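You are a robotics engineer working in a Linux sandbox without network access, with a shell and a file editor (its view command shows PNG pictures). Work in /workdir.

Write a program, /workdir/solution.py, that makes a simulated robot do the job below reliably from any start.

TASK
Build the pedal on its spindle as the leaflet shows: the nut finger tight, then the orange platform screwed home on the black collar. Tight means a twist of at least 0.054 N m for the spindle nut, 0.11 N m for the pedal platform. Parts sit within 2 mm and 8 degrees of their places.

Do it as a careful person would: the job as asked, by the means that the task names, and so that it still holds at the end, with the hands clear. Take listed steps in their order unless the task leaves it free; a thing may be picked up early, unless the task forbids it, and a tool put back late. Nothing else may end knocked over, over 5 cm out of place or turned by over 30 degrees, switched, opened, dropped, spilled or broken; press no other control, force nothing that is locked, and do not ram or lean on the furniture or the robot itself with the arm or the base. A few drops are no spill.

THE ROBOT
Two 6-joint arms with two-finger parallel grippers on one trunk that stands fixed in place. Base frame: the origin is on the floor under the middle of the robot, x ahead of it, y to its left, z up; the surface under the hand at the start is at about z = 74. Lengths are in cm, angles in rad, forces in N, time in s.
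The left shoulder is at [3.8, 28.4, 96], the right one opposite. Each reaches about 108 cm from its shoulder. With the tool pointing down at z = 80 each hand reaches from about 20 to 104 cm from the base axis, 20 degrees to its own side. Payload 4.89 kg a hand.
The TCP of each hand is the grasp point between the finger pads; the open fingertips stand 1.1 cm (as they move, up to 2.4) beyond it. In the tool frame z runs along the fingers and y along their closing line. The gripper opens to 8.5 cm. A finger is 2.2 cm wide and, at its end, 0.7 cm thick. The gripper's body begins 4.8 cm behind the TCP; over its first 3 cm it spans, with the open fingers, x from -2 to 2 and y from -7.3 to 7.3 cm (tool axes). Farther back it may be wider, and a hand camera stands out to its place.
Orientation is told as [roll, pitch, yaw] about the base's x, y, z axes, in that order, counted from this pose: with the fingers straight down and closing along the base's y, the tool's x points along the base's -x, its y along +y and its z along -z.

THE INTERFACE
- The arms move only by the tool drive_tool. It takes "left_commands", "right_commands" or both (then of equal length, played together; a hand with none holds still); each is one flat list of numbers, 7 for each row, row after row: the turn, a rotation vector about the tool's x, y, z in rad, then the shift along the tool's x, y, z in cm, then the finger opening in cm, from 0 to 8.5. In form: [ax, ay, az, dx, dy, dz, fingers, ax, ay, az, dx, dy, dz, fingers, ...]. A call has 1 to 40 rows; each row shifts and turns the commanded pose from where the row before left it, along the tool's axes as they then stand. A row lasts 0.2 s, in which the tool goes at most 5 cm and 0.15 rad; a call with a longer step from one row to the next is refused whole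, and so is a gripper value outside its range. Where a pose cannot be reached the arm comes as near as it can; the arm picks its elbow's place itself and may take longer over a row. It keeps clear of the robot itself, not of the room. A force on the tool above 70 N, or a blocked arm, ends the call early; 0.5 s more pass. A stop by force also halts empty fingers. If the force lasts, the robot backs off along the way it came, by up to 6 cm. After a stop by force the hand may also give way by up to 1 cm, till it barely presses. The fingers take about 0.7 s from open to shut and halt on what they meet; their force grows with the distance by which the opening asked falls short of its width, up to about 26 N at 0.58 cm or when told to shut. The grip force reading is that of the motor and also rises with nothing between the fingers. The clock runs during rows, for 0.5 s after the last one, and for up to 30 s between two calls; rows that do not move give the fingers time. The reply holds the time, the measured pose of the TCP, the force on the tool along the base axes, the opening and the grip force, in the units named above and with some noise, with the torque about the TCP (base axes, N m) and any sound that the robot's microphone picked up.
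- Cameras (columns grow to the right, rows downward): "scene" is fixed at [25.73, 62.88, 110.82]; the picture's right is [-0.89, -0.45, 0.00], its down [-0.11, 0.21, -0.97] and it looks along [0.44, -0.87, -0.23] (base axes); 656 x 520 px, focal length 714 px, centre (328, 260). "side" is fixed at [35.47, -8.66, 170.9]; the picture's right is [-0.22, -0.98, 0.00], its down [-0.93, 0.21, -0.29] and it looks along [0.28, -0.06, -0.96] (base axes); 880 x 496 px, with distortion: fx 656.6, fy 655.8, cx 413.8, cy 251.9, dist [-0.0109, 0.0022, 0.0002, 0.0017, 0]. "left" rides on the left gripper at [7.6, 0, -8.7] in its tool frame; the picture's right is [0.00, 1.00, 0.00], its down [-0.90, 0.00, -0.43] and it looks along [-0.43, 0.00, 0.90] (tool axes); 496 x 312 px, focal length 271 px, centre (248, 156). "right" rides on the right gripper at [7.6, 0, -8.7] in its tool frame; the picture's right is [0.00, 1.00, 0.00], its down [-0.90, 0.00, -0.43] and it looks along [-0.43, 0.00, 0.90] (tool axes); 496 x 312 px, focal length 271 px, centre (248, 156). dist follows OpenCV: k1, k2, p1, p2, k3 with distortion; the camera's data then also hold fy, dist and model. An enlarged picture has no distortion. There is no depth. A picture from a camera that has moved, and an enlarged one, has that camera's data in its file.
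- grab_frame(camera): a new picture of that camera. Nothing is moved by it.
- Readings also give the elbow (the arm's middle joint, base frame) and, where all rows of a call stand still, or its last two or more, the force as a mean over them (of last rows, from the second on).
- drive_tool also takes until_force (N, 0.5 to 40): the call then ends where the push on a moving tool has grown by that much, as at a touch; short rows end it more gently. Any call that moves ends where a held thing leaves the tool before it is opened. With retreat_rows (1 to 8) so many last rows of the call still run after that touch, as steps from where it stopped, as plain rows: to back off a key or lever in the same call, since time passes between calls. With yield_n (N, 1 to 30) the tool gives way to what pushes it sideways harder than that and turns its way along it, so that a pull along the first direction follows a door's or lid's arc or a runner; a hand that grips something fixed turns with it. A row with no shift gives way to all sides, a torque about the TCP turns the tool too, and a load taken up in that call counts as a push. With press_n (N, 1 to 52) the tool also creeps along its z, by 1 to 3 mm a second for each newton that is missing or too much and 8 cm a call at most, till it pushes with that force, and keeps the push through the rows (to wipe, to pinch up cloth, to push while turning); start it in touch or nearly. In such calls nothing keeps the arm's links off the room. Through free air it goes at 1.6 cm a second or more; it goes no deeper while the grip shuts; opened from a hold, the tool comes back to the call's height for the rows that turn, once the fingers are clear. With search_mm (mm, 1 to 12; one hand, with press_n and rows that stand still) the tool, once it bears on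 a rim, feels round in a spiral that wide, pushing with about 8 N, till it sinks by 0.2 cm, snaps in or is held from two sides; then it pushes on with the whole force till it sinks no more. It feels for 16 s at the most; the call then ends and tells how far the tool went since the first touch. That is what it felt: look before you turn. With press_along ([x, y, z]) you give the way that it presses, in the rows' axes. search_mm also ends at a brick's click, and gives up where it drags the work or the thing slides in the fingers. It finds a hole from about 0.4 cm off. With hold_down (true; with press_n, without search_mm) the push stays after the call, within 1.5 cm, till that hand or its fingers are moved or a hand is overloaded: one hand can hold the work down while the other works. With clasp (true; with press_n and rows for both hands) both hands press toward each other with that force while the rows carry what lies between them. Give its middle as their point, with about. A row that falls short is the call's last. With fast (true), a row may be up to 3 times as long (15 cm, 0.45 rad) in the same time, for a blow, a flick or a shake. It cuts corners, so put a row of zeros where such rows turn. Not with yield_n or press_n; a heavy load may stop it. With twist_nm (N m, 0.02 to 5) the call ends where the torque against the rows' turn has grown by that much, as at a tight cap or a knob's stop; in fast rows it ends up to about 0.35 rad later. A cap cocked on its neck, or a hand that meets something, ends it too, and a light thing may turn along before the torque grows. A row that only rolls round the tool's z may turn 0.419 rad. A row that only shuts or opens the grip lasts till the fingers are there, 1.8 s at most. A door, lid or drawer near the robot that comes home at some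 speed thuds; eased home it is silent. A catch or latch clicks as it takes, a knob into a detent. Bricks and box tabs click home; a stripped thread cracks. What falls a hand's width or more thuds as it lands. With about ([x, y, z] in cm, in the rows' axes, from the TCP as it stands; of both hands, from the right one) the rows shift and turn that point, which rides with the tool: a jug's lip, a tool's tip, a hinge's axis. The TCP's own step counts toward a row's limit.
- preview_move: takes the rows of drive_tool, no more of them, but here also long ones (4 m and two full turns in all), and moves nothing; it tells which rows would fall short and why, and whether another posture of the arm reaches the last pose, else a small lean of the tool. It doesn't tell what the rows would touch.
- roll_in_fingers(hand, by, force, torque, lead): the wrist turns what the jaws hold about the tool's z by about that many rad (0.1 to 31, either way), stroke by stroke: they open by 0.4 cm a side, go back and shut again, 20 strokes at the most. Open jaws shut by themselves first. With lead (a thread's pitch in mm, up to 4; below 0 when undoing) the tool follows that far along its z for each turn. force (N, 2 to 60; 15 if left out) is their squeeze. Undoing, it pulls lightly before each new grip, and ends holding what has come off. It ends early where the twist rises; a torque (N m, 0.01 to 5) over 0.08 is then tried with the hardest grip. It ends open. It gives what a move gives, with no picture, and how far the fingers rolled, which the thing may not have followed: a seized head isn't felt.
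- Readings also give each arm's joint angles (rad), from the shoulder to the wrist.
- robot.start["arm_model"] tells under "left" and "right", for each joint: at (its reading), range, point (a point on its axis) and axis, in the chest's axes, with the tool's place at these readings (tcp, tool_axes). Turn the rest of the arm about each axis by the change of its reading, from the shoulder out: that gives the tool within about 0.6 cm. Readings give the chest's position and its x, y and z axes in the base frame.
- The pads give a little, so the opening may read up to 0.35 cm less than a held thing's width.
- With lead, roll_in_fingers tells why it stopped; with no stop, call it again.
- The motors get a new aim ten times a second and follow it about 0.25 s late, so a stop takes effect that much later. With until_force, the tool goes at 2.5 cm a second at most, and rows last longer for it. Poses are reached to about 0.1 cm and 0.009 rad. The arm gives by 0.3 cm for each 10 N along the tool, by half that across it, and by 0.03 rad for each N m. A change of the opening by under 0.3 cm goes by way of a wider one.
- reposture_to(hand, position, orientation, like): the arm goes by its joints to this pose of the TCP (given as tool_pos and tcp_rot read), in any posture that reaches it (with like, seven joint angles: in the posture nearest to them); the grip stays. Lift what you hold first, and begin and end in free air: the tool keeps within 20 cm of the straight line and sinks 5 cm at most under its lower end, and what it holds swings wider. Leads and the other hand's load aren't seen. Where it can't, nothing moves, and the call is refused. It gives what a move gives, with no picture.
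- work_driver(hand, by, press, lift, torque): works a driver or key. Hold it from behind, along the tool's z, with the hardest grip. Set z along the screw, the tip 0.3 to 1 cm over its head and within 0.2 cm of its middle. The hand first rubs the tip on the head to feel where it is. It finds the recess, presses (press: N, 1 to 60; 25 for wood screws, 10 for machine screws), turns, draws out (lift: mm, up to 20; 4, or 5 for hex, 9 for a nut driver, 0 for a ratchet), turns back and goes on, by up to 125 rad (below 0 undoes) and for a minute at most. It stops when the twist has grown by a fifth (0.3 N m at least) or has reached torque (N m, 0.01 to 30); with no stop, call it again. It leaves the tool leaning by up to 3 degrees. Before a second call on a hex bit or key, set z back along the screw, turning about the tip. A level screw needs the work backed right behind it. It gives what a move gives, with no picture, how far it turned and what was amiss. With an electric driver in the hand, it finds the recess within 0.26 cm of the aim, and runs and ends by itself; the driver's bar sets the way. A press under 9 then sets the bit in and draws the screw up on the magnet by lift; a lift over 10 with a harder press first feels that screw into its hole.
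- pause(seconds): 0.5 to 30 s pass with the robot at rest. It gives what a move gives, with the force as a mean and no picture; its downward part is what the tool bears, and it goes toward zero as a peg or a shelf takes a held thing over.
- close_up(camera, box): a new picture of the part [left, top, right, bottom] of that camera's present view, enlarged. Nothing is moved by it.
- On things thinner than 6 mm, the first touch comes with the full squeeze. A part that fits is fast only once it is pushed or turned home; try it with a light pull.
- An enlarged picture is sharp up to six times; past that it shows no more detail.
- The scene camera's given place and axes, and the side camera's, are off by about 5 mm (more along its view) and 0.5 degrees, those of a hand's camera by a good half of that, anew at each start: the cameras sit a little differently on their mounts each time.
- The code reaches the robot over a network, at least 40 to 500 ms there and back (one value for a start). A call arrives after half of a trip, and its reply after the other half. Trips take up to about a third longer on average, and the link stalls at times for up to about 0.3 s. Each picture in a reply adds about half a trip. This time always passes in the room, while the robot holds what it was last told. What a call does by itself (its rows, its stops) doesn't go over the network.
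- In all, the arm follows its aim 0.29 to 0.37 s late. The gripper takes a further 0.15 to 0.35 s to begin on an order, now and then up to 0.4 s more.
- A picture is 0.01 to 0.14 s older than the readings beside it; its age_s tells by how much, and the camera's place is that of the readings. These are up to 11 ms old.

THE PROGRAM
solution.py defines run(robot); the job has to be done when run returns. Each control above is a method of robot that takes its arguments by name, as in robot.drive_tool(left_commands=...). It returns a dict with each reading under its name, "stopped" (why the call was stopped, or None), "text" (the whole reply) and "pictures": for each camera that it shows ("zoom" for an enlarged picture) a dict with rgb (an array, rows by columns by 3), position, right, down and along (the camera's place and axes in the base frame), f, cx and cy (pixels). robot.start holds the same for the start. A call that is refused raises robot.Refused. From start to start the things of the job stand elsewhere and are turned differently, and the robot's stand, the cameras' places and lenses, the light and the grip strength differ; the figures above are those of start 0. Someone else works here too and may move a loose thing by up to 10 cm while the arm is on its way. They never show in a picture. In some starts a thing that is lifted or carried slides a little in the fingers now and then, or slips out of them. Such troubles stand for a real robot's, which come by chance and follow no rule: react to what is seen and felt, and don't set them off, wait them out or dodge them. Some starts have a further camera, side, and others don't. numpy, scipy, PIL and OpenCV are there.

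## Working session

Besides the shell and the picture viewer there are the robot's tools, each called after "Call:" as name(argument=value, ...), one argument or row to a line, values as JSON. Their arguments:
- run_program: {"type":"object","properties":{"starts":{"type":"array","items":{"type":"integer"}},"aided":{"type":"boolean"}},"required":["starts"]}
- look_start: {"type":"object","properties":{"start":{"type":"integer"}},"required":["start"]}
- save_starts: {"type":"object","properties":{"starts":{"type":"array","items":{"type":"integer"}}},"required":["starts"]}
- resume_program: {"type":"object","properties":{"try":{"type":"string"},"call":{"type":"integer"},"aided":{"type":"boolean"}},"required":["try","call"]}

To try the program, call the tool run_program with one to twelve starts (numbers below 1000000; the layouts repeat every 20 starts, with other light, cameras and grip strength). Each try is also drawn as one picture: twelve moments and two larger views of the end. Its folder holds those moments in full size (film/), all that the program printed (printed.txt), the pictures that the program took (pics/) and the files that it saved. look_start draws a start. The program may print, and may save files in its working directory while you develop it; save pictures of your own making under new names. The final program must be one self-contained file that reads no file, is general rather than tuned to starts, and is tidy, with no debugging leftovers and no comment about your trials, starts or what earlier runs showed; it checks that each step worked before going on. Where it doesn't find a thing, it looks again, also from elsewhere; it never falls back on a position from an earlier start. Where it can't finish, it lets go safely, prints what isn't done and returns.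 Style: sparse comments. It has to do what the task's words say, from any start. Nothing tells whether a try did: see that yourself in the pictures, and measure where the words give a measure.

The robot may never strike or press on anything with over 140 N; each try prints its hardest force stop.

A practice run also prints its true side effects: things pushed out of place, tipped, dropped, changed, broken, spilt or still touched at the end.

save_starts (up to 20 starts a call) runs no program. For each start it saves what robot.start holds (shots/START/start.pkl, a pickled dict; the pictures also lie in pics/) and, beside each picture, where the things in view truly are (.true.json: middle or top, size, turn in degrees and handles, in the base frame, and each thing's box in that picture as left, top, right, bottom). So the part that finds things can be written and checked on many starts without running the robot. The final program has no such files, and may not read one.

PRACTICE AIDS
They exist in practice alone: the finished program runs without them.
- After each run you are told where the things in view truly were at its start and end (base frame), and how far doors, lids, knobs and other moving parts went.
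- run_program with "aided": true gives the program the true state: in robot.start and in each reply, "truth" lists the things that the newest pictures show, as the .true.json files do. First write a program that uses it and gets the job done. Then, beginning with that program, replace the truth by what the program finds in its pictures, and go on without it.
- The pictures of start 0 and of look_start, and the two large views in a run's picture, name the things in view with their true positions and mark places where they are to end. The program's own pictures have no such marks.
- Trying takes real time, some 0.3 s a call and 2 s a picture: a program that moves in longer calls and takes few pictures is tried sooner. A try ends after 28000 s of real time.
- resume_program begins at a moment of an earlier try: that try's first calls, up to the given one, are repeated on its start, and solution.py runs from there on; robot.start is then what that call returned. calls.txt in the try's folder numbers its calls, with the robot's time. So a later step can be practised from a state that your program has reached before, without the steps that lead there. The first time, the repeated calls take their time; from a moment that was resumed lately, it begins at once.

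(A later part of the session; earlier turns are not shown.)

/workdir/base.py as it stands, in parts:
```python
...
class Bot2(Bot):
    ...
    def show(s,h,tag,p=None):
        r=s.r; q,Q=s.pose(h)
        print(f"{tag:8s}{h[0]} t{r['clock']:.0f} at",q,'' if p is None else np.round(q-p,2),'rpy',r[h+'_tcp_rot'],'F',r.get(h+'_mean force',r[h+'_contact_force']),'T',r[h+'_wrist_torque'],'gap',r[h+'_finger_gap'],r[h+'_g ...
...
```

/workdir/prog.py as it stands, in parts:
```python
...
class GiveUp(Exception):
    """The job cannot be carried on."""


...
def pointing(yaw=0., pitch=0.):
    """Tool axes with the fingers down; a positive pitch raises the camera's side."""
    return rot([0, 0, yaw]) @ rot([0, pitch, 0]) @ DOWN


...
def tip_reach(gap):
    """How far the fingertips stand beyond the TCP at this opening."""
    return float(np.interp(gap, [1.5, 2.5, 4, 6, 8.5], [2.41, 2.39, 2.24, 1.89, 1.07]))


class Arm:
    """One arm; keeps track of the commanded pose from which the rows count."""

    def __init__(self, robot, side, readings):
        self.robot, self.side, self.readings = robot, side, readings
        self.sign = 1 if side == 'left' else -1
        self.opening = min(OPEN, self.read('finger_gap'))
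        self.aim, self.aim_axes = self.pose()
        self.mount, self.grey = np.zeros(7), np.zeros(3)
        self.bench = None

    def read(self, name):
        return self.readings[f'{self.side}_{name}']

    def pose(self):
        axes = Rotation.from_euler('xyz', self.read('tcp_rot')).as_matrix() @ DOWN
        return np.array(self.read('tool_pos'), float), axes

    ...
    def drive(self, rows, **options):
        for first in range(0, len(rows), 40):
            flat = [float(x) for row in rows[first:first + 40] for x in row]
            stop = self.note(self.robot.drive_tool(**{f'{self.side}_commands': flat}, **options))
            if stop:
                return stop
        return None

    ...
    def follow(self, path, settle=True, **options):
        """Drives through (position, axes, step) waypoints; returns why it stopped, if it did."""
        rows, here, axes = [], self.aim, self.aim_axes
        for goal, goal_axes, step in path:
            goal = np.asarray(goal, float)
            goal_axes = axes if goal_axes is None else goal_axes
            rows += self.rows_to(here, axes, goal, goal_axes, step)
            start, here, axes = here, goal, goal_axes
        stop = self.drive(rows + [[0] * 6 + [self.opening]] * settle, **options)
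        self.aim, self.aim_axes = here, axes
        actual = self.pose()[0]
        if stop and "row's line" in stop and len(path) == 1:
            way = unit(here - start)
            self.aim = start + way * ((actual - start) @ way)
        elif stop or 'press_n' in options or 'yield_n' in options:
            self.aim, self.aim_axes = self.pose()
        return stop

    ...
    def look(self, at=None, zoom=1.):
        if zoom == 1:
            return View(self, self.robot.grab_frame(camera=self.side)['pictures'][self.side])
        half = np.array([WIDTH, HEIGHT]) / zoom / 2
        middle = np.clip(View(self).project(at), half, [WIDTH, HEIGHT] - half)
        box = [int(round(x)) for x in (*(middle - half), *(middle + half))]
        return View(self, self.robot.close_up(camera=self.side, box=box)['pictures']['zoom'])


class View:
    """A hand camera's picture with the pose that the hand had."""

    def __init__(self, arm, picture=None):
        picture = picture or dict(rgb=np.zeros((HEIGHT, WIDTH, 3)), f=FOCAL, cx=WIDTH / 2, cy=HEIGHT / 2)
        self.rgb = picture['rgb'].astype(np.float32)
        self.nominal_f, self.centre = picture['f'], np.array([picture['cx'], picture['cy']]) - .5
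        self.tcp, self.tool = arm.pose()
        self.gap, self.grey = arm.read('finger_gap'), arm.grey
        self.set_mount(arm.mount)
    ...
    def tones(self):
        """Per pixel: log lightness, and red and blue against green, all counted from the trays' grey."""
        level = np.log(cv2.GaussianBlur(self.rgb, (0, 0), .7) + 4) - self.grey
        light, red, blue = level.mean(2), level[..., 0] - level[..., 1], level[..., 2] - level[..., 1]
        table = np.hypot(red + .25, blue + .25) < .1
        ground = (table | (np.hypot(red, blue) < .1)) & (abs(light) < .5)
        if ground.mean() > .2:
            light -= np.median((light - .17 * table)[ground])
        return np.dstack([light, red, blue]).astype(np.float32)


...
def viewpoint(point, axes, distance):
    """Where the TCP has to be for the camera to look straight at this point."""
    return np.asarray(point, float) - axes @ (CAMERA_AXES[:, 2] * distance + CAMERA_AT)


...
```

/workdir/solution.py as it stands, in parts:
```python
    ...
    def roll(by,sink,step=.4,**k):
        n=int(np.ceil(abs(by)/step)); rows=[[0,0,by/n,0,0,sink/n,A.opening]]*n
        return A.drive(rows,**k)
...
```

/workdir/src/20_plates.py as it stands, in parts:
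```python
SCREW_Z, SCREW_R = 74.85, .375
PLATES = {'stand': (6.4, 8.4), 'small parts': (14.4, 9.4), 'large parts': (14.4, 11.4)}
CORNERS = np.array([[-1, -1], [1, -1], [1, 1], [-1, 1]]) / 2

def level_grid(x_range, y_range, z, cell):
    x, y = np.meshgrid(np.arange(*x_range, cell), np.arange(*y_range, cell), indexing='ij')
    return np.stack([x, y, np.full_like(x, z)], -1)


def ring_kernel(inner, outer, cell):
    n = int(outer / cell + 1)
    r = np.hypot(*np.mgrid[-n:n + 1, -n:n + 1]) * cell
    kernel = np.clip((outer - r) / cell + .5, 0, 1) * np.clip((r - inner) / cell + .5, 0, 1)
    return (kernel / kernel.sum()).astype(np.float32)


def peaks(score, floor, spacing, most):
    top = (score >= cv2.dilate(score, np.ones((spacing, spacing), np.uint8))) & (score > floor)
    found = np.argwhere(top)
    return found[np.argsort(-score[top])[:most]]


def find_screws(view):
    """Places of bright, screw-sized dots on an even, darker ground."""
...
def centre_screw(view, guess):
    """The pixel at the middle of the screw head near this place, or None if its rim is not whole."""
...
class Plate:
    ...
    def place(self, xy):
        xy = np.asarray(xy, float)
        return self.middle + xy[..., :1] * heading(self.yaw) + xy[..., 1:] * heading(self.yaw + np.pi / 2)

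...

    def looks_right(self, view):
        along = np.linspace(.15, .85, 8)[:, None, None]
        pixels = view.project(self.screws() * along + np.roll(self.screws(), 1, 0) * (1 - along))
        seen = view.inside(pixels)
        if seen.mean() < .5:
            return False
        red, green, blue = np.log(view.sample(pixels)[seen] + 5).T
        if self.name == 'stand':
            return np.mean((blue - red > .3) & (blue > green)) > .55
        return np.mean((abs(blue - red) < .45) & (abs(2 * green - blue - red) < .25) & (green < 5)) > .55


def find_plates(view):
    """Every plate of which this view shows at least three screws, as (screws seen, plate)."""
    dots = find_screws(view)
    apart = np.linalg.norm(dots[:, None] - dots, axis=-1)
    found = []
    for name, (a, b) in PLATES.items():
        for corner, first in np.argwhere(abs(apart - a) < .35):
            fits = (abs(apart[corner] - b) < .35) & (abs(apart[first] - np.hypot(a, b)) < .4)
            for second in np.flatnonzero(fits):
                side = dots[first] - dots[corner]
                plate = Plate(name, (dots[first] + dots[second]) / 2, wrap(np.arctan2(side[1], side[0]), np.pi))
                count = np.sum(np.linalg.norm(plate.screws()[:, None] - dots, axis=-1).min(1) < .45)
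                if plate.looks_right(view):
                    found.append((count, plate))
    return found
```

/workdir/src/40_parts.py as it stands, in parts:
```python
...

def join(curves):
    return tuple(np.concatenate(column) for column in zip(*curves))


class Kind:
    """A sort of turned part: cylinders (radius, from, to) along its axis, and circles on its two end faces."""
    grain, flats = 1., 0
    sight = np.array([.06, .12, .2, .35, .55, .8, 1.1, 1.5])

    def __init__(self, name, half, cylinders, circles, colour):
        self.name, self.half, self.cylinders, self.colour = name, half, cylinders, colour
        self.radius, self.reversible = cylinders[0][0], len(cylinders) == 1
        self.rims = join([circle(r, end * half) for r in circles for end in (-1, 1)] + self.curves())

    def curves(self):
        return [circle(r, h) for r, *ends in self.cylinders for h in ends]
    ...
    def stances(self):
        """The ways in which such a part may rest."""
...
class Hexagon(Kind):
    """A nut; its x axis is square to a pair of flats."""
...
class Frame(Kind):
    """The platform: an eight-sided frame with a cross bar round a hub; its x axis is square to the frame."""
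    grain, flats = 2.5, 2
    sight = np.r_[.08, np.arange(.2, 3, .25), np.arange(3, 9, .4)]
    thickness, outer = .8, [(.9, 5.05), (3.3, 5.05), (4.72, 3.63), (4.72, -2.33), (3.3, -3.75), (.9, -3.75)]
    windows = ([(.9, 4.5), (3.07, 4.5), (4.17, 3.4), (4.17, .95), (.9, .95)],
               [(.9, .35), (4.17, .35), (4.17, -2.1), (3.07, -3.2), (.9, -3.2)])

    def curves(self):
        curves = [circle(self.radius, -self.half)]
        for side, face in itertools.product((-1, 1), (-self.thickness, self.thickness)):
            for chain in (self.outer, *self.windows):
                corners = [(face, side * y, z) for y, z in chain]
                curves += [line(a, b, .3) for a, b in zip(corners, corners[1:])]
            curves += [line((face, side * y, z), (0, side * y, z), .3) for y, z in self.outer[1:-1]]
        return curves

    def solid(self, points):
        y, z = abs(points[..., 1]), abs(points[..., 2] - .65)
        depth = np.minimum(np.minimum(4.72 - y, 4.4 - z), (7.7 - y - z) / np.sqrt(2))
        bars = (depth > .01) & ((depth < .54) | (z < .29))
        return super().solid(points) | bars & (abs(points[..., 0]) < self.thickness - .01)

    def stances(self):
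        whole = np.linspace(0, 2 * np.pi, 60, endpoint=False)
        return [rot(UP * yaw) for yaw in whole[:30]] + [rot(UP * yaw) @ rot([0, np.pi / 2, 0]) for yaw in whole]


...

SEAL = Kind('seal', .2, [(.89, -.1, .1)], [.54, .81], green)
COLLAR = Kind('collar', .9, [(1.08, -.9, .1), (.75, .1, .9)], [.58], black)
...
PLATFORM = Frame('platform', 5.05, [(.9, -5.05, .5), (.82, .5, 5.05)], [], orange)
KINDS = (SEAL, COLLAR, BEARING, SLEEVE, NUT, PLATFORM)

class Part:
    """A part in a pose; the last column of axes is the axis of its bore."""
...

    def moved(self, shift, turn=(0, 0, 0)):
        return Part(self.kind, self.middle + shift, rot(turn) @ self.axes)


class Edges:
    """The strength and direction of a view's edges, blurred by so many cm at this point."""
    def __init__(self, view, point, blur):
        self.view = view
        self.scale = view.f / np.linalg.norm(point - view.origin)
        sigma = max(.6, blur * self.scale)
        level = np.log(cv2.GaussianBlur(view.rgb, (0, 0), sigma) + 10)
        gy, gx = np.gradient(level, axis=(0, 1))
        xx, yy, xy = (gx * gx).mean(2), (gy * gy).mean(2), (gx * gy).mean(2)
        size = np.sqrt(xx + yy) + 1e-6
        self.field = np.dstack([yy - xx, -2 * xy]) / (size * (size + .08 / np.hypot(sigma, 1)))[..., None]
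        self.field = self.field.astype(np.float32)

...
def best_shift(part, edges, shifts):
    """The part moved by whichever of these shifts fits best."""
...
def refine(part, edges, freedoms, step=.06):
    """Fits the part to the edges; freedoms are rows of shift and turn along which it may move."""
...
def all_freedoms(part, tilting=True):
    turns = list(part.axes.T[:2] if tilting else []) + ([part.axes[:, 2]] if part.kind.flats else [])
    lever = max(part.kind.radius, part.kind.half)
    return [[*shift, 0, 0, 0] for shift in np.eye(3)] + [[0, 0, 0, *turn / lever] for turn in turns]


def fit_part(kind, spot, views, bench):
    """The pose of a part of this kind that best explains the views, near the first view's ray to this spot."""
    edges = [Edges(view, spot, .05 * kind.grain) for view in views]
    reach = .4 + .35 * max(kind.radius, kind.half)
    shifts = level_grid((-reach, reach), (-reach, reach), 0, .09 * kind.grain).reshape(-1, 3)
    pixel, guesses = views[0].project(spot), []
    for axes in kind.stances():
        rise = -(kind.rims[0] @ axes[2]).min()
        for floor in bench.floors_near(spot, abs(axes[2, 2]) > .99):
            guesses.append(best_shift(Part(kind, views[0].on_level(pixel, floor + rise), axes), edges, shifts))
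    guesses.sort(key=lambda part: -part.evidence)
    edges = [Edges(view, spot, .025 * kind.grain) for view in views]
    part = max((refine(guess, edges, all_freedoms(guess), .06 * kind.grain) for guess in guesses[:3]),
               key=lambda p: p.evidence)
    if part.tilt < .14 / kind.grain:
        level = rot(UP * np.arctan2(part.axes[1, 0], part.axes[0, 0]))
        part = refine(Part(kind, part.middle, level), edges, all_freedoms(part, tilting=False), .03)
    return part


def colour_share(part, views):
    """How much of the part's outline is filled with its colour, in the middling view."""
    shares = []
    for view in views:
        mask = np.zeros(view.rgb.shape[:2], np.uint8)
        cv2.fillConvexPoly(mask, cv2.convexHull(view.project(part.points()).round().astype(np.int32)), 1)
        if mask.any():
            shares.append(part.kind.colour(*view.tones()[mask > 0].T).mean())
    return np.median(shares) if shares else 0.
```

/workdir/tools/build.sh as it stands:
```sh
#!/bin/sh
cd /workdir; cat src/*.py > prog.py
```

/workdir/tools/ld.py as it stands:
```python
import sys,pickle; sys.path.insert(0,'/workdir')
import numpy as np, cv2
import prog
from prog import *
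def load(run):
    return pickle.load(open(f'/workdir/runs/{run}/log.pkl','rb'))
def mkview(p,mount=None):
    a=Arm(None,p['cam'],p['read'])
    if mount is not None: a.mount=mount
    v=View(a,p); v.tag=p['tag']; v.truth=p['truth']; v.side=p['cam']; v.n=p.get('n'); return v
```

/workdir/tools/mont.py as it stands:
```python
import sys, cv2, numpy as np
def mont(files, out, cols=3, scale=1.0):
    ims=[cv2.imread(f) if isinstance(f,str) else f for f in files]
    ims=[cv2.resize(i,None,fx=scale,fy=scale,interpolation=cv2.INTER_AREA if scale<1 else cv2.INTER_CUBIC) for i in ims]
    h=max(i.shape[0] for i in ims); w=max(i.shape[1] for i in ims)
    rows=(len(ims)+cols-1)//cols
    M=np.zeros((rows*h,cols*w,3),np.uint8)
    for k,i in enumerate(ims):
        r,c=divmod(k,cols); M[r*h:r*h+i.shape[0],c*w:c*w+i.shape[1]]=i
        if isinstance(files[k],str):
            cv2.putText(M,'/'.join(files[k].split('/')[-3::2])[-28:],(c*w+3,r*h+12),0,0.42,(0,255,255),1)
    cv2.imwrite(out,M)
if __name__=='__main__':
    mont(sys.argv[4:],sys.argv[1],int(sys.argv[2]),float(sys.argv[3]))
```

```bash
cd /workdir; cat > src/10_base.py <<'E'
"""Builds the pedal on its spindle. Lengths are in cm, angles in rad, forces in N, twists in N m."""
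import itertools
from collections import namedtuple

import cv2
import numpy as np
from scipy.optimize import least_squares, minimize
from scipy.spatial.transform import Rotation

UP = np.array([0., 0., 1.])
DOWN = np.diag([-1., 1., -1.])
CAMERA_AT = np.array([7.63, 0., -8.68])
CAMERA_AXES = np.array([[0, 1, 0], [-.9026, 0, -.4304], [-.4304, 0, .9026]]).T
FOCAL, WIDTH, HEIGHT = 271., 496, 312
OPEN = 8.5


class Mishap(Exception):
    """A step went otherwise than planned; it may be tried again."""


class GiveUp(Exception):
    """The job cannot be carried on."""


# ---- Geometry

def rot(vector):
    return Rotation.from_rotvec(vector).as_matrix()


def unit(vector):
    vector = np.asarray(vector, float)
    return vector / np.linalg.norm(vector, axis=-1, keepdims=True)


def heading(yaw):
    return np.array([np.cos(yaw), np.sin(yaw), 0.])


def bearing_of(vector):
    return np.arctan2(vector[1], vector[0])


def at_height(point, z):
    return np.array([point[0], point[1], z], float)


def apart(a, b):
    """The distance between two points as seen from above."""
    return np.linalg.norm((np.asarray(a) - b)[..., :2], axis=-1)


def wrap(angle, period=2 * np.pi):
    return (angle + period / 2) % period - period / 2


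def ramp(value, start, full):
    return np.clip((value - start) / (full - start), 0, 1)


def level_grid(x_range, y_range, z, cell):
    x, y = np.meshgrid(np.arange(*x_range, cell), np.arange(*y_range, cell), indexing='ij')
    return np.stack([x, y, np.full_like(x, z)], -1)


def circle(radius, height):
    """Points round the z axis, and the steps between them."""
    angles = np.linspace(0, 2 * np.pi, int(radius * 40) + 6, endpoint=False)
    spokes = np.stack([np.cos(angles), np.sin(angles), 0 * angles], -1)
    return radius * spokes + height * UP, np.cross(UP, spokes) * radius * angles[1]


def line(start, end, spacing=.13):
    start, end = np.asarray(start, float), np.asarray(end, float)
    n = max(2, int(np.linalg.norm(end - start) / spacing))
    return start + (np.arange(n)[:, None] + .5) / n * (end - start), np.tile((end - start) / n, (n, 1))


def fill_hull(image, pixels, value):
    cv2.fillConvexPoly(image, cv2.convexHull((pixels * 16).round().astype(np.int32)), float(value), shift=4)


# ---- The arm, its gripper and its camera

def pointing(yaw=0., pitch=0.):
    """Tool axes with the fingers down; a positive pitch raises the camera's side."""
    return rot([0, 0, yaw]) @ rot([0, pitch, 0]) @ DOWN


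def yaw_and_pitch(axes):
    yaw = np.arctan2(-axes[0, 1], axes[1, 1])
    return np.array([yaw, np.arctan2(-axes[:, 2] @ heading(yaw), -axes[2, 2])])


def viewpoint(point, axes, distance):
    """Where the TCP has to be for the camera to look straight at this point."""
    return np.asarray(point, float) - axes @ (CAMERA_AXES[:, 2] * distance + CAMERA_AT)


def tip_reach(gap):
    """How far the fingertips stand beyond the TCP at this opening."""
    return float(np.interp(gap, [1.5, 2.5, 4, 6, 8.5], [2.41, 2.39, 2.24, 1.89, 1.07]))


def finger_boxes(gap, opening):
    """The x, y and z ranges, in the tool's axes, that one finger sweeps between two openings."""
    tip, inner, outer = tip_reach(gap), gap / 2, opening / 2
    return [[(-1.1, 1.1), (inner, outer + .7), (tip - .7, tip)],
            [(-1.1, 1.1), (inner, outer + 1.35), (tip - 3.75, tip - .7)],
            [(-1.6, 1.6), (inner + .4, outer + 3.2), (tip - 5.7, tip - 3.2)],
            [(-2.1, 2.1), (0, min(7.3, outer + 5.4)), (-7.8, tip - 5.6)]]


BODY_BOXES = [[(-3.4, 3.4), (0, 7.2), (-10, -7.5)], [(-6.3, 10.8), (0, 3.), (-12, -7.5)],
              [(-4.5, 4.5), (0, 4.5), (-18, -10)], [(-7, 7), (0, 7), (-31, -17)]]


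class Arm:
    """One arm; keeps track of the commanded pose from which the rows count."""

    def __init__(self, robot, side, readings):
        self.robot, self.side, self.readings = robot, side, readings
        self.sign = 1 if side == 'left' else -1
        self.opening = min(OPEN, self.read('finger_gap'))
        self.aim, self.aim_axes = self.pose()
        self.mount, self.grey = np.zeros(7), np.zeros(3)

    def read(self, name):
        return self.readings[f'{self.side}_{name}']

    def pose(self):
        axes = Rotation.from_euler('xyz', self.read('tcp_rot')).as_matrix() @ DOWN
        return np.array(self.read('tool_pos'), float), axes

    def note(self, reply):
        self.readings.update(reply)
        return reply['stopped']

    def commands(self, rows):
        return {f'{self.side}_commands': [float(x) for row in rows for x in row]}

    def drive(self, rows, **options):
        for first in range(0, len(rows), 40):
            stop = self.note(self.robot.drive_tool(**self.commands(rows[first:first + 40]), **options))
            if stop:
                return stop
        return None

    def rows_for(self, path, turn_step=.14):
        rows, here, axes = [], self.aim, self.aim_axes
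        for goal, goal_axes, step in path:
            turn, shift = Rotation.from_matrix(axes.T @ goal_axes).as_rotvec(), goal - here
            n = int(np.ceil(max(np.linalg.norm(shift) / step, np.linalg.norm(turn) / turn_step) - 1e-6))
            rows += [[*(turn / n), *(shift / n @ axes @ rot(turn * i / n)), self.opening] for i in range(n)]
            here, axes = goal, goal_axes
        return rows

    def follow(self, path, **options):
        """Drives through (position, axes, step) waypoints; returns why it stopped, if it did."""
        start = self.aim
        stop = self.drive(self.rows_for(path) + [[0] * 6 + [self.opening]], **options)
        self.aim, self.aim_axes = path[-1][:2]
        actual, axes = self.pose()
        if stop and "row's line" in stop and len(path) == 1:
            way = unit(self.aim - start)
            self.aim = start + way * ((actual - start) @ way)
        elif stop or 'press_n' in options:
            self.aim, self.aim_axes = actual, axes
        return stop

    def go(self, path):
        """Follows a path through free air, and makes sure that the tool has arrived."""
        goal, axes, _ = path[-1]
        for _ in range(3):
            stop = self.follow(path)
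            if stop:
                raise Mishap(stop)
            actual, actual_axes = self.pose()
            twist = Rotation.from_matrix(axes.T @ actual_axes).as_rotvec()
            if np.linalg.norm(actual - goal) < .35 and np.linalg.norm(twist) < .03:
                self.aim, self.aim_axes = goal + .3 * (actual - goal), axes @ rot(.3 * twist)
                return
            self.aim, self.aim_axes, path = actual, actual_axes, path[-1:]
        raise Mishap('a pose is out of reach')

    def move(self, goal, axes=None, step=4.):
        self.go([(goal, self.aim_axes if axes is None else axes, step)])

    def feel(self, goal, force, step=.2, axes=None):
        """Moves toward the goal until the tool meets this force; tells whether it did."""
        return self.follow([(goal, self.aim_axes if axes is None else axes, step)], until_force=force)

    def reaches(self, path):
        rows = self.rows_for([(goal, axes, 400) for goal, axes, _ in path], np.pi)
        try:
            return 'every row is in reach' in self.robot.preview_move(**self.commands(rows))['text']
        except self.robot.Refused:
            return False

    def repose(self, goal, axes, like):
        """Goes to a pose by the joints, in the posture nearest to these joint angles."""
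        orientation = Rotation.from_matrix(axes @ DOWN).as_euler('xyz').tolist()
        try:
            self.note(self.robot.reposture_to(hand=self.side, position=goal.tolist(), orientation=orientation,
                                              like=list(like)))
        except self.robot.Refused as refusal:
            raise Mishap(str(refusal))
        self.aim, self.aim_axes = self.pose()

    def fingers(self, opening):
        self.opening = opening
        self.drive([[0] * 6 + [opening]])
        return self.read('finger_gap')

    def look(self, at=None, zoom=1.):
        if zoom == 1:
            return View(self, self.robot.grab_frame(camera=self.side)['pictures'][self.side])
        half = np.array([WIDTH, HEIGHT]) / zoom / 2
        middle = np.clip(View(self).project(at), half, [WIDTH, HEIGHT] - half)
        box = [int(round(x)) for x in (*(middle - half), *(middle + half))]
        return View(self, self.robot.close_up(camera=self.side, box=box)['pictures']['zoom'])


class View:
    """A hand camera's picture with the pose that the hand had."""
    table_tint = np.array([-.25, -.25])

    def __init__(self, arm, picture=None):
        picture = picture or dict(rgb=np.zeros((HEIGHT, WIDTH, 3)), f=FOCAL, cx=WIDTH / 2, cy=HEIGHT / 2)
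        self.arm, self.rgb = arm, picture['rgb'].astype(np.float32)
        self.nominal_f, self.centre = picture['f'], np.array([picture['cx'], picture['cy']]) - .5
        self.tcp, self.tool = arm.pose()
        self.gap = arm.read('finger_gap')
        self.set_mount(arm.mount)

    def set_mount(self, mount):
        self.origin = self.tcp + self.tool @ (CAMERA_AT + mount[3:6])
        self.axes = self.tool @ CAMERA_AXES @ rot(mount[:3])
        self.f = self.nominal_f * (1 + mount[6])

    def project(self, points):
        q = (np.asarray(points, float) - self.origin) @ self.axes
        return q[..., :2] / np.maximum(q[..., 2:], .1) * self.f + self.centre

    def on_level(self, pixels, z):
        pixels = (np.asarray(pixels, float) - self.centre) / self.f
        rays = np.concatenate([pixels, np.ones_like(pixels[..., :1])], -1) @ self.axes.T
        return self.origin + rays * (z - self.origin[2]) / rays[..., 2:]

    def scale(self, point):
        return self.f / np.linalg.norm(point - self.origin)

    def inside(self, pixels, margin=1):
        height, width = self.rgb.shape[:2]
        return np.all((pixels >= margin) & (pixels <= [width - 1 - margin, height - 1 - margin]), -1)

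    def sample(self, pixels, image=None):
        image = self.rgb if image is None else image
        grid = np.asarray(pixels, np.float32).reshape(-1, pixels.shape[-2], 2)
        values = cv2.remap(image, grid, None, cv2.INTER_LINEAR, borderMode=cv2.BORDER_REPLICATE)
        return values.reshape(pixels.shape[:-1] + image.shape[2:])

    def past_fingers(self, margin=.3):
        """One where the hand's own fingers do not block the view, else zero."""
        mask = np.ones(self.rgb.shape[:2], np.float32)
        for box, side in itertools.product(finger_boxes(self.gap, self.gap), (-1, 1)):
            corners = np.array(list(itertools.product(*(np.array(box) + [-margin, margin])))) * [1, side, 1]
            fill_hull(mask, self.project(self.tcp + corners @ self.tool.T), 0)
        return mask

    def tones(self):
        """Per pixel: log lightness, and red and blue against green, all counted from the trays' grey."""
        level = np.log(cv2.GaussianBlur(self.rgb, (0, 0), .7) + 4) - self.arm.grey
        light, tint = level.mean(2), level[..., ::2] - level[..., 1:2]
        table = np.linalg.norm(tint - self.table_tint, axis=-1) < .1
        ground = (table | (np.linalg.norm(tint, axis=-1) < .1)) & (abs(light) < .5)
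        if ground.mean() > .2:
            light -= np.median((light - .17 * table)[ground])
        return np.dstack([light, tint]).astype(np.float32)


E
python3 - <<'E'
import re
s=open('/workdir/src/20_plates.py').read()
a=s.index('def level_grid'); b=s.index('def ring_kernel')
s=s[:a]+s[b:]
s='# ---- The stand and the trays, found by their corner screws\n\n'+s.replace('SCREW_Z, SCREW_R = 74.85','SCREW_Z, SCREW_R = 74.88')
s=s.replace("wrap(np.arctan2(side[1], side[0]), np.pi)","wrap(bearing_of(side), np.pi)")
s=s.replace('''    def looks_right(self, view):
        along = np.linspace(.15, .85, 8)[:, None, None]
        pixels = view.project(self.screws() * along + np.roll(self.screws(), 1, 0) * (1 - along))
''','''    def corners(self, margin=0.):
        return self.place(CORNERS * (self.pitch + 1.6 + 2 * margin))

    def covers(self, point, margin=0.):
        local = (point - self.middle) @ rot(UP * self.yaw)
        return np.all(abs(local[..., :2]) < self.pitch / 2 + .8 + margin, -1)

    def border(self):
        along = np.linspace(.15, .85, 8)[:, None, None]
        return self.screws() * along + np.roll(self.screws(), 1, 0) * (1 - along)

    def looks_right(self, view):
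        pixels = view.project(self.border())
''')
open('/workdir/src/20_plates.py','w').write(s)
E
cat > src/30_survey.py <<'E'
def best_plate(sightings, name, near=None):
    """The plate of this name that was seen most often and most fully."""
    named = [(n, p) for n, p in sightings if p.name == name and (near is None or apart(p.middle, near) < 30)]

    def votes(plate):
        return sum(n - 2.5 for n, p in named if apart(p.middle, plate.middle) < 1.2)
    return max((p for _, p in named), key=votes, default=None)


def calibrate(arms, views, plates):
    """Fits the two cameras' mounts and the plates' places to the screws in these views."""
    def unpack(x):
        for arm, mount in zip(arms, x[1:15].reshape(2, 7)):
            arm.mount = mount
        for view in views:
            view.set_mount(view.arm.mount)
        for plate, (px, py, yaw) in zip(plates, x[15:].reshape(-1, 3)):
            plate.middle, plate.yaw = np.array([px, py, x[0]]), yaw
        return np.concatenate([plate.screws() for plate in plates])

    def misfit(x):
        screws = unpack(x)
        errors = [(view.project(screws[k]) - pixel) * FOCAL / view.f for view, k, pixel in marks]
        return np.r_[np.ravel(errors), .1 * (x - first) / slack]

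    first = np.r_[SCREW_Z, np.zeros(14), np.ravel([[*p.middle[:2], p.yaw] for p in plates])]
    slack = np.r_[.3, [.02, .02, .02, .5, .5, .5, .01] * 2, [2., 2., .1] * len(plates)]
    x, dots = first, [find_screws(view) for view in views]
    for rough in (True, False):
        screws, marks = unpack(x), []
        for (view, seen), (k, screw) in itertools.product(zip(views, dots), enumerate(screws)):
            guess = min(seen, key=lambda dot: apart(dot, screw)) if rough and len(seen) else screw
            pixel = centre_screw(view, guess) if apart(guess, screw) < 1 else None
            if pixel is not None:
                marks.append((view, k, pixel))
        if any(sum(view.arm is arm and k < 4 for view, k, _ in marks) < 8 for arm in arms):
            return False
        fit = least_squares(misfit, x, loss='soft_l1' if rough else 'cauchy', f_scale=.3, x_scale=slack)
        x = fit.x
    unpack(x)
    return np.median(abs(fit.fun[:2 * len(marks)])) < .35


def balance_colours(arm, views, trays):
    """Takes the colour that the trays have in this arm's camera as its neutral grey."""
    points, samples = np.concatenate([tray.border() for tray in trays]), []
    for view in views:
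        if view.arm is arm:
            pixels = view.project(points)
            samples.append(view.sample(pixels)[view.inside(pixels) & (view.sample(pixels, view.past_fingers()) > .9)])
    arm.grey = np.median(np.log(np.concatenate(samples) + 4), 0)


E
python3 - <<'E'
s=open('/workdir/src/40_parts.py').read()
a=s.index('def join(curves)')
s='# ---- The parts, and fitting their outlines to pictures\n\n'+s[a:]
s=s.replace('''    grain, flats = 1., 0
''','''    grain, flats, zoom = 1., 0, 6.
''')
s=s.replace('''    def __init__(self, name, half, cylinders, circles, colour):
        self.name, self.half, self.cylinders, self.colour = name, half, cylinders, colour
        self.radius, self.reversible = cylinders[0][0], len(cylinders) == 1
''','''    def __init__(self, name, half, cylinders, circles, colour, grip):
        self.name, self.half, self.cylinders, self.colour = name, half, cylinders, colour
        self.radius, self.reversible = cylinders[0][0], len(cylinders) == 1
        self.width = 2 * self.radius
        self.grip_at, self.grip_depth = grip
''')
s=s.replace("grain, flats = 2.5, 2","grain, flats, zoom = 2.5, 2, 2.")
a=s.index("SEAL = Kind("); b=s.index("KINDS = (")
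s=s[:a]+'''SEAL = Kind('seal', .2, [(.89, -.1, .1)], [.54, .81], green, (0, .35))
COLLAR = Kind('collar', .9, [(1.08, -.9, .1), (.75, .1, .9)], [.58], black, (-.4, .35))
BEARING = Kind('bearing', .25, [(.645, -.22, .22)], [.31, .42, .54], steel_and_red, (0, .18))
SLEEVE = Kind('sleeve', 1.1, [(.505, -1.09, 1.09)], [.32], brass, (0, .4))
NUT = Hexagon('nut', .35, [(.495, -.31, .31)], [.31], steel, (0, .2))
PLATFORM = Frame('platform', 5.05, [(.9, -5.05, .5), (.82, .5, 5.05)], [], orange, (3.95, 1.1))
'''+s[b:]
s=s.replace('''    def moved(self, shift''','''    def bottom(self):
        return self.middle - self.axes[:, 2] * self.kind.half

    def moved(self, shift''')
s=s.replace("self.scale = view.f / np.linalg.norm(point - view.origin)","self.scale = view.scale(point)")
a=s.index("def fit_part")
s=s[:a]+'''def fit_part(kind, spot, views, bench):
    """The pose of a part of this kind that best explains the views, near the first view's ray to this spot."""
    edges = [Edges(view, spot, .05 * kind.grain) for view in views]
    reach = .4 + .35 * max(kind.radius, kind.half)
    shifts = level_grid((-reach, reach), (-reach, reach), 0, .09 * kind.grain).reshape(-1, 3)
    pixel, guesses = views[0].project(spot), []
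    for axes in kind.stances():
        rise = -(kind.rims[0] @ axes[2]).min()
        for floor in bench.floors_near(spot, 2.5 * kind.grain if abs(axes[2, 2]) > .99 else 0):
            guesses.append(best_shift(Part(kind, views[0].on_level(pixel, floor + rise), axes), edges, shifts))
    guesses.sort(key=lambda part: -part.evidence)
    edges = [Edges(view, spot, .025 * kind.grain) for view in views]
    part = max((refine(guess, edges, all_freedoms(guess), .06 * kind.grain) for guess in guesses[:3]),
               key=lambda p: p.evidence)
    if min(part.tilt, np.pi - part.tilt) < .14 / kind.grain:
        level = rot(UP * bearing_of(part.axes[:, 0])) @ rot([np.pi * (part.tilt > 1), 0, 0])
        floor = min(bench.floors_near(part.middle, .25), key=lambda z: abs(z + kind.half - part.middle[2]))
        part, freedoms = Part(kind, part.middle, level), all_freedoms(part, tilting=False)
        if abs(floor + kind.half - part.middle[2]) < .25:
            part.middle[2] = floor + kind.half
            del freedoms[2]
        part = refine(part, edges, freedoms, .03)
    return part


def colour_share(part, views):
    """How much of the part's outline is filled with its colour, in the middling view."""
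    shares = []
    for view in views:
        mask = np.zeros(view.rgb.shape[:2], np.uint8)
        fill_hull(mask, view.project(part.points()), 1)
        if mask.any():
            shares.append(part.kind.colour(*view.tones()[mask > 0].T).mean())
    return np.median(shares) if shares else 0.


def plausible(part, views):
    return part.match > .3 and colour_share(part, views) > .2


'''
s=s.replace('''        part, freedoms = Part(kind, part.middle, level), all_freedoms(part, tilting=False)
''','''        part = Part(kind, part.middle, level)
        freedoms = all_freedoms(part, tilting=False)
''')
open('/workdir/src/40_parts.py','w').write(s)
E
cat > src/50_bench.py <<'E'
# ---- What stands on the table; the heights here count from the top of the plates

TABLE, SHOULDER, TIP, CRUISE = -.8, 1.2, 11.85, 17.2
SPINDLE = [(1.5, 4.6), (.95, 5.55), (.55, 7.8), (.3, TIP)]
Peg = namedtuple('Peg', 'place shoulder pin height')
PEGS = {'small parts': [Peg((-5, 2.5), .75, .52, 1.7), Peg((-5, -2.5), .475, .29, 1.8), Peg((0, 0), .475, .29, 3.),
                        Peg((4.8, 2.5), .475, .29, 1.8), Peg((4.8, -2.5), .875, .55, 2.7)],
        'large parts': [Peg((3.52, 0), 1., .65, 4.8), Peg((-5, 3), .475, .29, 1.9)]}


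class Bench:
    """The fixtures, the loose parts last seen, the parts on the spindle, and whatever else takes up room."""
    corner, size, cell = np.array([10., -100.]), np.array([120., 200.]), .25

    def __init__(self, plates, views):
        self.stand, *self.trays = self.plates = plates
        self.top = self.stand.middle[2] - .08
        self.pegs = [peg._replace(place=at_height(tray.place(peg.place), self.top))
                     for tray in self.trays for peg in PEGS[tray.name]]
        self.loose, self.fitted = [], []
        self.clutter = self.map_clutter(views)

    def spindle(self, height):
        return at_height(self.stand.middle, self.top + height)

    def map_clutter(self, views):
        """Whatever hides the table in all views is taken to rise steeply from where it begins."""
        grid = level_grid(*zip(self.corner, self.corner + self.size), self.top + TABLE, self.cell)
        free = np.any([plate.covers(grid, .8) for plate in self.plates], 0)
        around = np.any([plate.covers(grid, 3) for plate in self.plates], 0) & ~free
        seen = np.zeros_like(free)
        for view in views:
            pixels = view.project(grid)
            visible = view.inside(pixels) & (view.sample(pixels, view.past_fingers(.6)) > .9)
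            tones = view.sample(pixels, view.tones())
            unlike = abs(tones - np.median(tones[visible & around], 0))
            free |= visible & np.all(unlike < [.7, .12, .12], -1)
            seen |= visible
        blocked = cv2.morphologyEx((~free).astype(np.uint8), cv2.MORPH_OPEN, np.ones((9, 9), np.uint8))
        depth = cv2.distanceTransform(blocked, cv2.DIST_L2, 5) * self.cell
        return np.minimum(2.1 * depth + 1, 28) * (depth > 0) * seen

    def clutter_at(self, points):
        cells = np.clip((points[..., :2] - self.corner) / self.cell + .5, 0, np.array(self.clutter.shape) - 1)
        return self.clutter[cells[..., 0].astype(int), cells[..., 1].astype(int)]

    def floors_near(self, spot, peg_within=0.):
        """The heights at which a part near this spot may rest."""
        floors = [self.top] if any(plate.covers(spot, 1) for plate in self.plates) else []
        if not any(plate.covers(spot, -1) for plate in self.plates):
            floors.append(self.top + TABLE)
        if any(apart(peg.place, spot) < peg_within for peg in self.pegs):
            floors.append(self.top + SHOULDER)
        return floors

    def spindle_shapes(self):
        lows = [0] + [high for _, high in SPINDLE]
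        shapes = [self.spindle(0) + np.r_[circle(r, low)[0], circle(r, high)[0]]
                  for (r, high), low in zip(SPINDLE, lows)]
        return shapes + [part.points() for part in self.fitted]

    def shapes(self, without=None):
        """Convex obstacles, each as some points on it."""
        shapes = [plate.corners() - .08 * UP for plate in self.plates] + self.spindle_shapes()
        for peg in self.pegs:
            shapes += [peg.place + circle(peg.shoulder, SHOULDER)[0], peg.place + circle(peg.pin, peg.height)[0]]
        return shapes + [part.points() for part in self.loose if part is not without]

    def update(self, parts, views):
        """Puts these parts in the place of all that the views would have shown."""
        def stale(old):
            in_view = sum(view.inside(view.project(old.middle), 20) for view in views) > len(views) / 2
            return in_view or any(overlap(old, part) for part in parts)
        self.loose = [old for old in self.loose if not stale(old)] + parts


class Relief:
    """The height of everything round a point, grown sideways by several margins."""
    cell, half, margins = .06, 30., (.06, .12, .24, .42)

    def __init__(self, bench, middle, without=None):
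        self.corner = middle[:2] - self.half
        grid = level_grid(*zip(self.corner, self.corner + 2 * self.half), 0, self.cell)
        heights = np.zeros(grid.shape[:2], np.float32)
        for shape in sorted(bench.shapes(without), key=lambda points: points[:, 2].max()):
            fill_hull(heights, (shape[:, :2] - self.corner)[:, ::-1] / self.cell, shape[:, 2].max())
        heights = np.maximum(heights, bench.top + TABLE + bench.clutter_at(grid)).astype(np.float32)
        sizes = [2 * round(margin / self.cell) + 1 for margin in self.margins]
        self.layers = [cv2.dilate(heights, cv2.getStructuringElement(cv2.MORPH_ELLIPSE, (n, n))) for n in sizes]

    def heights(self, points, layer=0):
        cells = np.clip((points[..., :2] - self.corner) / self.cell + .5, 0, min(self.layers[0].shape) - 1)
        return self.layers[layer][cells[..., 0].astype(int), cells[..., 1].astype(int)]

    def room(self, points):
        """The widest margin by which all these points are clear, or zero."""
        room = 0
        for layer, margin in enumerate(self.margins):
            if (points[:, 2] < self.heights(points, layer) + .02).any():
                break
            room = margin
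        return room


def overlap(a, b):
    return np.linalg.norm(a.middle - b.middle) < .75 * (a.kind.radius + b.kind.radius)


def colour_spots(kind, view, bench):
    """Places on the table or the plates where this view shows a patch of the kind's colour."""
    cue = kind.colour(*np.moveaxis(view.tones(), 2, 0)) * view.past_fingers()
    screws = [screw + circle(SCREW_R + .15, 0)[0] for plate in bench.plates for screw in plate.screws()]
    for shape in screws + bench.spindle_shapes():
        fill_hull(cue, view.project(shape + .12 * unit(shape - shape.mean(0))), 0)
    level = bench.top + min(kind.half, 2)
    size = (kind.radius + kind.half) / 2 * view.scale(view.on_level(view.centre, level))
    patches = cv2.GaussianBlur(cue.astype(np.float32), (0, 0), .7 * size)
    spots = view.on_level(peaks(patches, .13, int(2 * size) | 1, 30)[:, ::-1], level)
    return spots[bench.clutter_at(spots) < 2 + 3 * kind.half][:6]


def detect(kinds, views, bench):
    """The loose parts of these kinds that the views show."""
    fits = []
    for kind in kinds:
        tried = []
        for i, view in enumerate(views):
            for spot in colour_spots(kind, view, bench):
                ray = unit(spot - view.origin)
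                if all(np.linalg.norm(np.cross(old - spot, ray)) > max(kind.radius, kind.half) for old in tried):
                    part = fit_part(kind, spot, views[i:] + views[:i], bench)
                    if plausible(part, views):
                        fits.append(part)
                    tried.append(part.middle if part in fits else spot)
    parts = []
    for part in sorted(fits, key=lambda p: -p.evidence):
        if not any(overlap(part, other) for other in parts):
            parts.append(part)
    return parts


E
tools/build.sh; cat > tools/t_detect.py <<'E'
import sys,time; sys.path.insert(0,'/workdir/tools')
from ld import *
from mont import mont
ims=[]
for s in (11,14,15,18):
    D=load(f'012_start{s}')['log']
    rd=dict(D[0]['read']); arms={h:Arm(None,h,rd) for h in('left','right')}
    def mk(p):
        rd.update(p['read']); v=View(arms[p['cam']],p); v.truth=p['truth']; return v
    views=[mk(p) for p in D if p['tag']=='cal']
    sight=[x for v in views for x in find_plates(v)]
    plates=[best_plate(sight,n) for n in PLATES]
    t=time.time(); print(s,calibrate(list(arms.values()),views,plates),[(p.middle.round(3),round(p.yaw,4)) for p in plates],time.time()-t)
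    for a in arms.values(): balance_colours(a,views,plates[1:]); print(a.grey.round(2),a.mount.round(4))
    t=time.time(); B=Bench(plates,views); print('bench',time.time()-t)
    t=time.time(); R=Relief(B,B.spindle(0)); print('relief',time.time()-t)
    im=cv2.applyColorMap(np.clip((R.layers[0]-74)*12,0,255).astype(np.uint8),cv2.COLORMAP_JET)[::-1,::-1]; ims.append(cv2.resize(im,(500,500)))
    for p in D:
        if p['tag']=='tray':
            v=mk(p); t=time.time()
            for k in KINDS: print('  ',p['cam'],k.name,colour_spots(k,v,B)[:,:2].round(1).tolist())
            print([(q['name'].split()[-1],q['centre'][:2]) for q in p['truth']])
mont(ims,'/workdir/view/a.png',2)
E
python3 tools/t_detect.py
```

```text
11 True [(array([69.173, -6.986, 74.912]), np.float64(-0.0001)), (array([68.176,  9.018, 74.912]), np.float64(-0.0001)), (array([ 69.181, -23.977,  74.912]), np.float64(-0.0001))] 3.33376145362854
[4.41 4.36 4.38] [ 0.002  -0.0016 -0.0032 -0.4422  0.1116  0.2927 -0.0058]
[4.62 4.47 4.48] [-0.0043  0.0012  0.0049  0.228  -0.1703 -0.4924  0.0052]
bench 0.6535565853118896
relief 0.06160926818847656
   left seal [[62.9, 11.5]]
   left collar [[71.5, 12.4]]
   left bearing [[62.9, 8.0], [68.3, 5.9], [60.6, 8.5]]
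   left sleeve [[68.9, 9.0]]
   left nut [[62.8, 8.1], [68.6, 5.9], [60.5, 8.5]]
   left platform []
[('seal', [63.2, 11.5]), ('collar', [71.6, 12.7]), ('bearing', [63.1, 8.0]), ('bearing', [68.4, 6.1]), ('sleeve', [68.2, 9.0]), ('nut', [67.7, -26.7]), ('platform', [72.7, -24.0]), ('plug', [57.7, -43.6]), ('plug', [64.1, -43.6]), ('plug', [60.9, -50.0]), ('leaflet', [91.3, -7.0]), ('plug', [67.3, -50.0])]
   right seal []
   right collar [[72.1, -22.9]]
   right bearing [[67.8, -26.8], [76.2, -28.7], [73.0, -22.9], [74.6, -29.2], [75.8, -25.2], [75.7, -22.6]]
   right sleeve []
   right nut [[67.8, -26.8]]
   right platform [[78.7, -23.9]]
[('seal', [63.2, 11.5]), ('collar', [71.6, 12.7]), ('bearing', [63.1, 8.0]), ('bearing', [68.4, 6.1]), ('sleeve', [68.2, 9.0]), ('nut', [67.7, -26.7]), ('platform', [72.7, -24.0]), ('plug', [64.1, -43.6]), ('plug', [57.7, -43.6]), ('plug', [60.9, -50.0]), ('plug', [67.3, -50.0]), ('leaflet', [91.3, -7.0])]
14 True [(array([64.178, -1.99 , 74.885]), np.float64(0.0008)), (array([63.156, 14.011, 74.885]), np.float64(0.001)), (array([ 64.191, -18.993,  74.885]), np.float64(0.0011))] 3.249539375305176
[4.56 4.54 4.54] [-0.0024  0.0009 -0.0012  0.0192 -0.0897  0.1642 -0.0002]
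[4.43 4.41 4.44] [-0.0007 -0.0004 -0.0011 -0.0161  0.1954  0.3006  0.0031]
bench 0.6233847141265869
relief 0.054178476333618164
   left seal [[58.1, 16.2]]
   left collar [[68.3, 11.4], [67.5, 16.1]]
   left bearing [[73.9, 10.8], [73.9, 6.8], [58.7, 11.7], [68.7, 15.2]]
   left sleeve [[63.9, 14.0]]
   left nut [[73.8, 10.9], [73.8, 6.8], [58.3, 11.6], [68.6, 15.2]]
   left platform []
[('seal', [58.2, 16.5]), ('collar', [68.0, 11.5]), ('bearing', [58.2, 11.5]), ('bearing', [68.2, 15.2]), ('sleeve', [63.2, 14.0]), ('nut', [62.4, -20.6]), ('platform', [67.7, -19.0]), ('plug', [52.7, -38.6]), ('plug', [59.1, -38.6]), ('plug', [55.9, -45.0]), ('plug', [62.3, -45.0]), ('leaflet', [84.2, -8.3])]
   right seal []
   right collar [[66.9, -18.2]]
   right bearing [[74.8, -9.4], [74.8, -14.2], [62.4, -20.6], [71.3, -14.2], [71.3, -23.8]]
   right sleeve []
   right nut [[74.7, -9.3], [74.7, -14.3], [62.3, -20.6]]
   right platform [[73.2, -19.0]]
[('seal', [58.2, 16.5]), ('collar', [68.0, 11.5]), ('bearing', [58.2, 11.5]), ('bearing', [68.2, 15.2]), ('sleeve', [63.2, 14.0]), ('nut', [62.4, -20.6]), ('platform', [67.7, -19.0]), ('plug', [59.1, -38.6]), ('plug', [52.7, -38.6]), ('leaflet', [84.2, -8.3]), ('plug', [55.9, -45.0]), ('plug', [62.3, -45.0])]
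15 True [(array([64.189, -1.994, 74.912]), np.float64(0.0003)), (array([63.182, 14.01 , 74.912]), np.float64(0.0006)), (array([ 64.198, -18.986,  74.912]), np.float64(0.0009))] 2.8709959983825684
[4.75 4.71 4.71] [ 0.0014 -0.002  -0.0063 -0.56   -0.1184  0.1788 -0.0066]
[4.46 4.46 4.48] [ 0.0033  0.0022 -0.0058 -0.1625 -0.1331  0.5441 -0.0012]
bench 0.5588397979736328
relief 0.05129361152648926
   left seal [[58.0, 16.3]]
   left collar [[69.7, 15.7]]
   left bearing [[57.9, 12.8], [68.8, 16.8]]
   left sleeve [[63.9, 14.0]]
   left nut [[57.9, 12.9], [68.6, 16.8]]
   left platform []
[('seal', [58.2, 16.5]), ('collar', [69.5, 15.7]), ('bearing', [58.2, 12.7]), ('bearing', [68.0, 16.6]), ('sleeve', [63.2, 14.0]), ('nut', [61.5, -20.9]), ('platform', [67.7, -19.0]), ('plug', [52.7, -38.6]), ('plug', [59.1, -38.6]), ('plug', [55.9, -45.0]), ('plug', [62.3, -45.0]), ('leaflet', [85.6, -8.0])]
   right seal []
   right collar [[67.0, -18.0]]
   right bearing [[74.9, -24.7], [61.5, -21.0], [74.9, -13.0], [71.4, -23.7], [71.5, -14.2], [70.8, -17.7]]
   right sleeve []
   right nut [[61.4, -21.0]]
   right platform [[73.3, -18.9]]
[('seal', [58.2, 16.5]), ('collar', [69.5, 15.7]), ('bearing', [58.2, 12.7]), ('bearing', [68.0, 16.6]), ('sleeve', [63.2, 14.0]), ('nut', [61.5, -20.9]), ('platform', [67.7, -19.0]), ('plug', [59.1, -38.6]), ('plug', [52.7, -38.6]), ('leaflet', [85.6, -8.0]), ('plug', [55.9, -45.0]), ('plug', [62.3, -45.0])]
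18 True [(array([64.163, -1.992, 74.9  ]), np.float64(-0.0021)), (array([63.206, 14.   , 74.9  ]), np.float64(-0.0025)), (array([ 64.131, -18.993,  74.9  ]), np.float64(-0.0019))] 2.5358197689056396
[3.95 3.97 4.02] [ 4.000e-03 -2.000e-04  9.100e-03  1.251e-01  2.612e-01 -2.953e-01
 -2.500e-03]
[4.36 4.34 4.37] [ 0.0031 -0.0046  0.0055  0.0775  0.2598 -0.2374 -0.0025]
bench 0.5018107891082764
relief 0.03740119934082031
   left seal [[58.0, 16.6]]
   left collar [[68.4, 11.4]]
   left bearing [[74.0, 3.6], [67.2, 15.9], [58.4, 13.1]]
   left sleeve [[63.9, 14.0]]
   left nut [[74.0, 3.6], [58.2, 13.1], [67.7, 16.2]]
   left platform []
[('seal', [58.2, 16.5]), ('collar', [68.0, 11.5]), ('bearing', [58.4, 12.9]), ('bearing', [67.1, 16.0]), ('sleeve', [63.2, 14.0]), ('nut', [64.1, -14.9]), ('platform', [67.7, -19.0]), ('plug', [52.7, -38.6]), ('leaflet', [83.6, -1.2]), ('plug', [59.1, -38.6]), ('plug', [55.9, -45.0]), ('plug', [62.3, -45.0])]
   right seal []
   right collar [[67.0, -18.0]]
   right bearing [[74.3, -11.3], [75.1, -25.0], [64.2, -14.9], [71.4, -23.8], [71.5, -14.3], [69.8, -24.4]]
   right sleeve []
   right nut [[74.1, -11.3], [64.1, -14.9]]
   right platform [[73.6, -19.1]]
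[('seal', [58.2, 16.5]), ('collar', [68.0, 11.5]), ('bearing', [58.4, 12.9]), ('bearing', [67.1, 16.0]), ('sleeve', [63.2, 14.0]), ('nut', [64.1, -14.9]), ('platform', [67.7, -19.0]), ('plug', [59.1, -38.6]), ('plug', [52.7, -38.6]), ('plug', [55.9, -45.0]), ('leaflet', [83.6, -1.2]), ('plug', [62.3, -45.0])]
```

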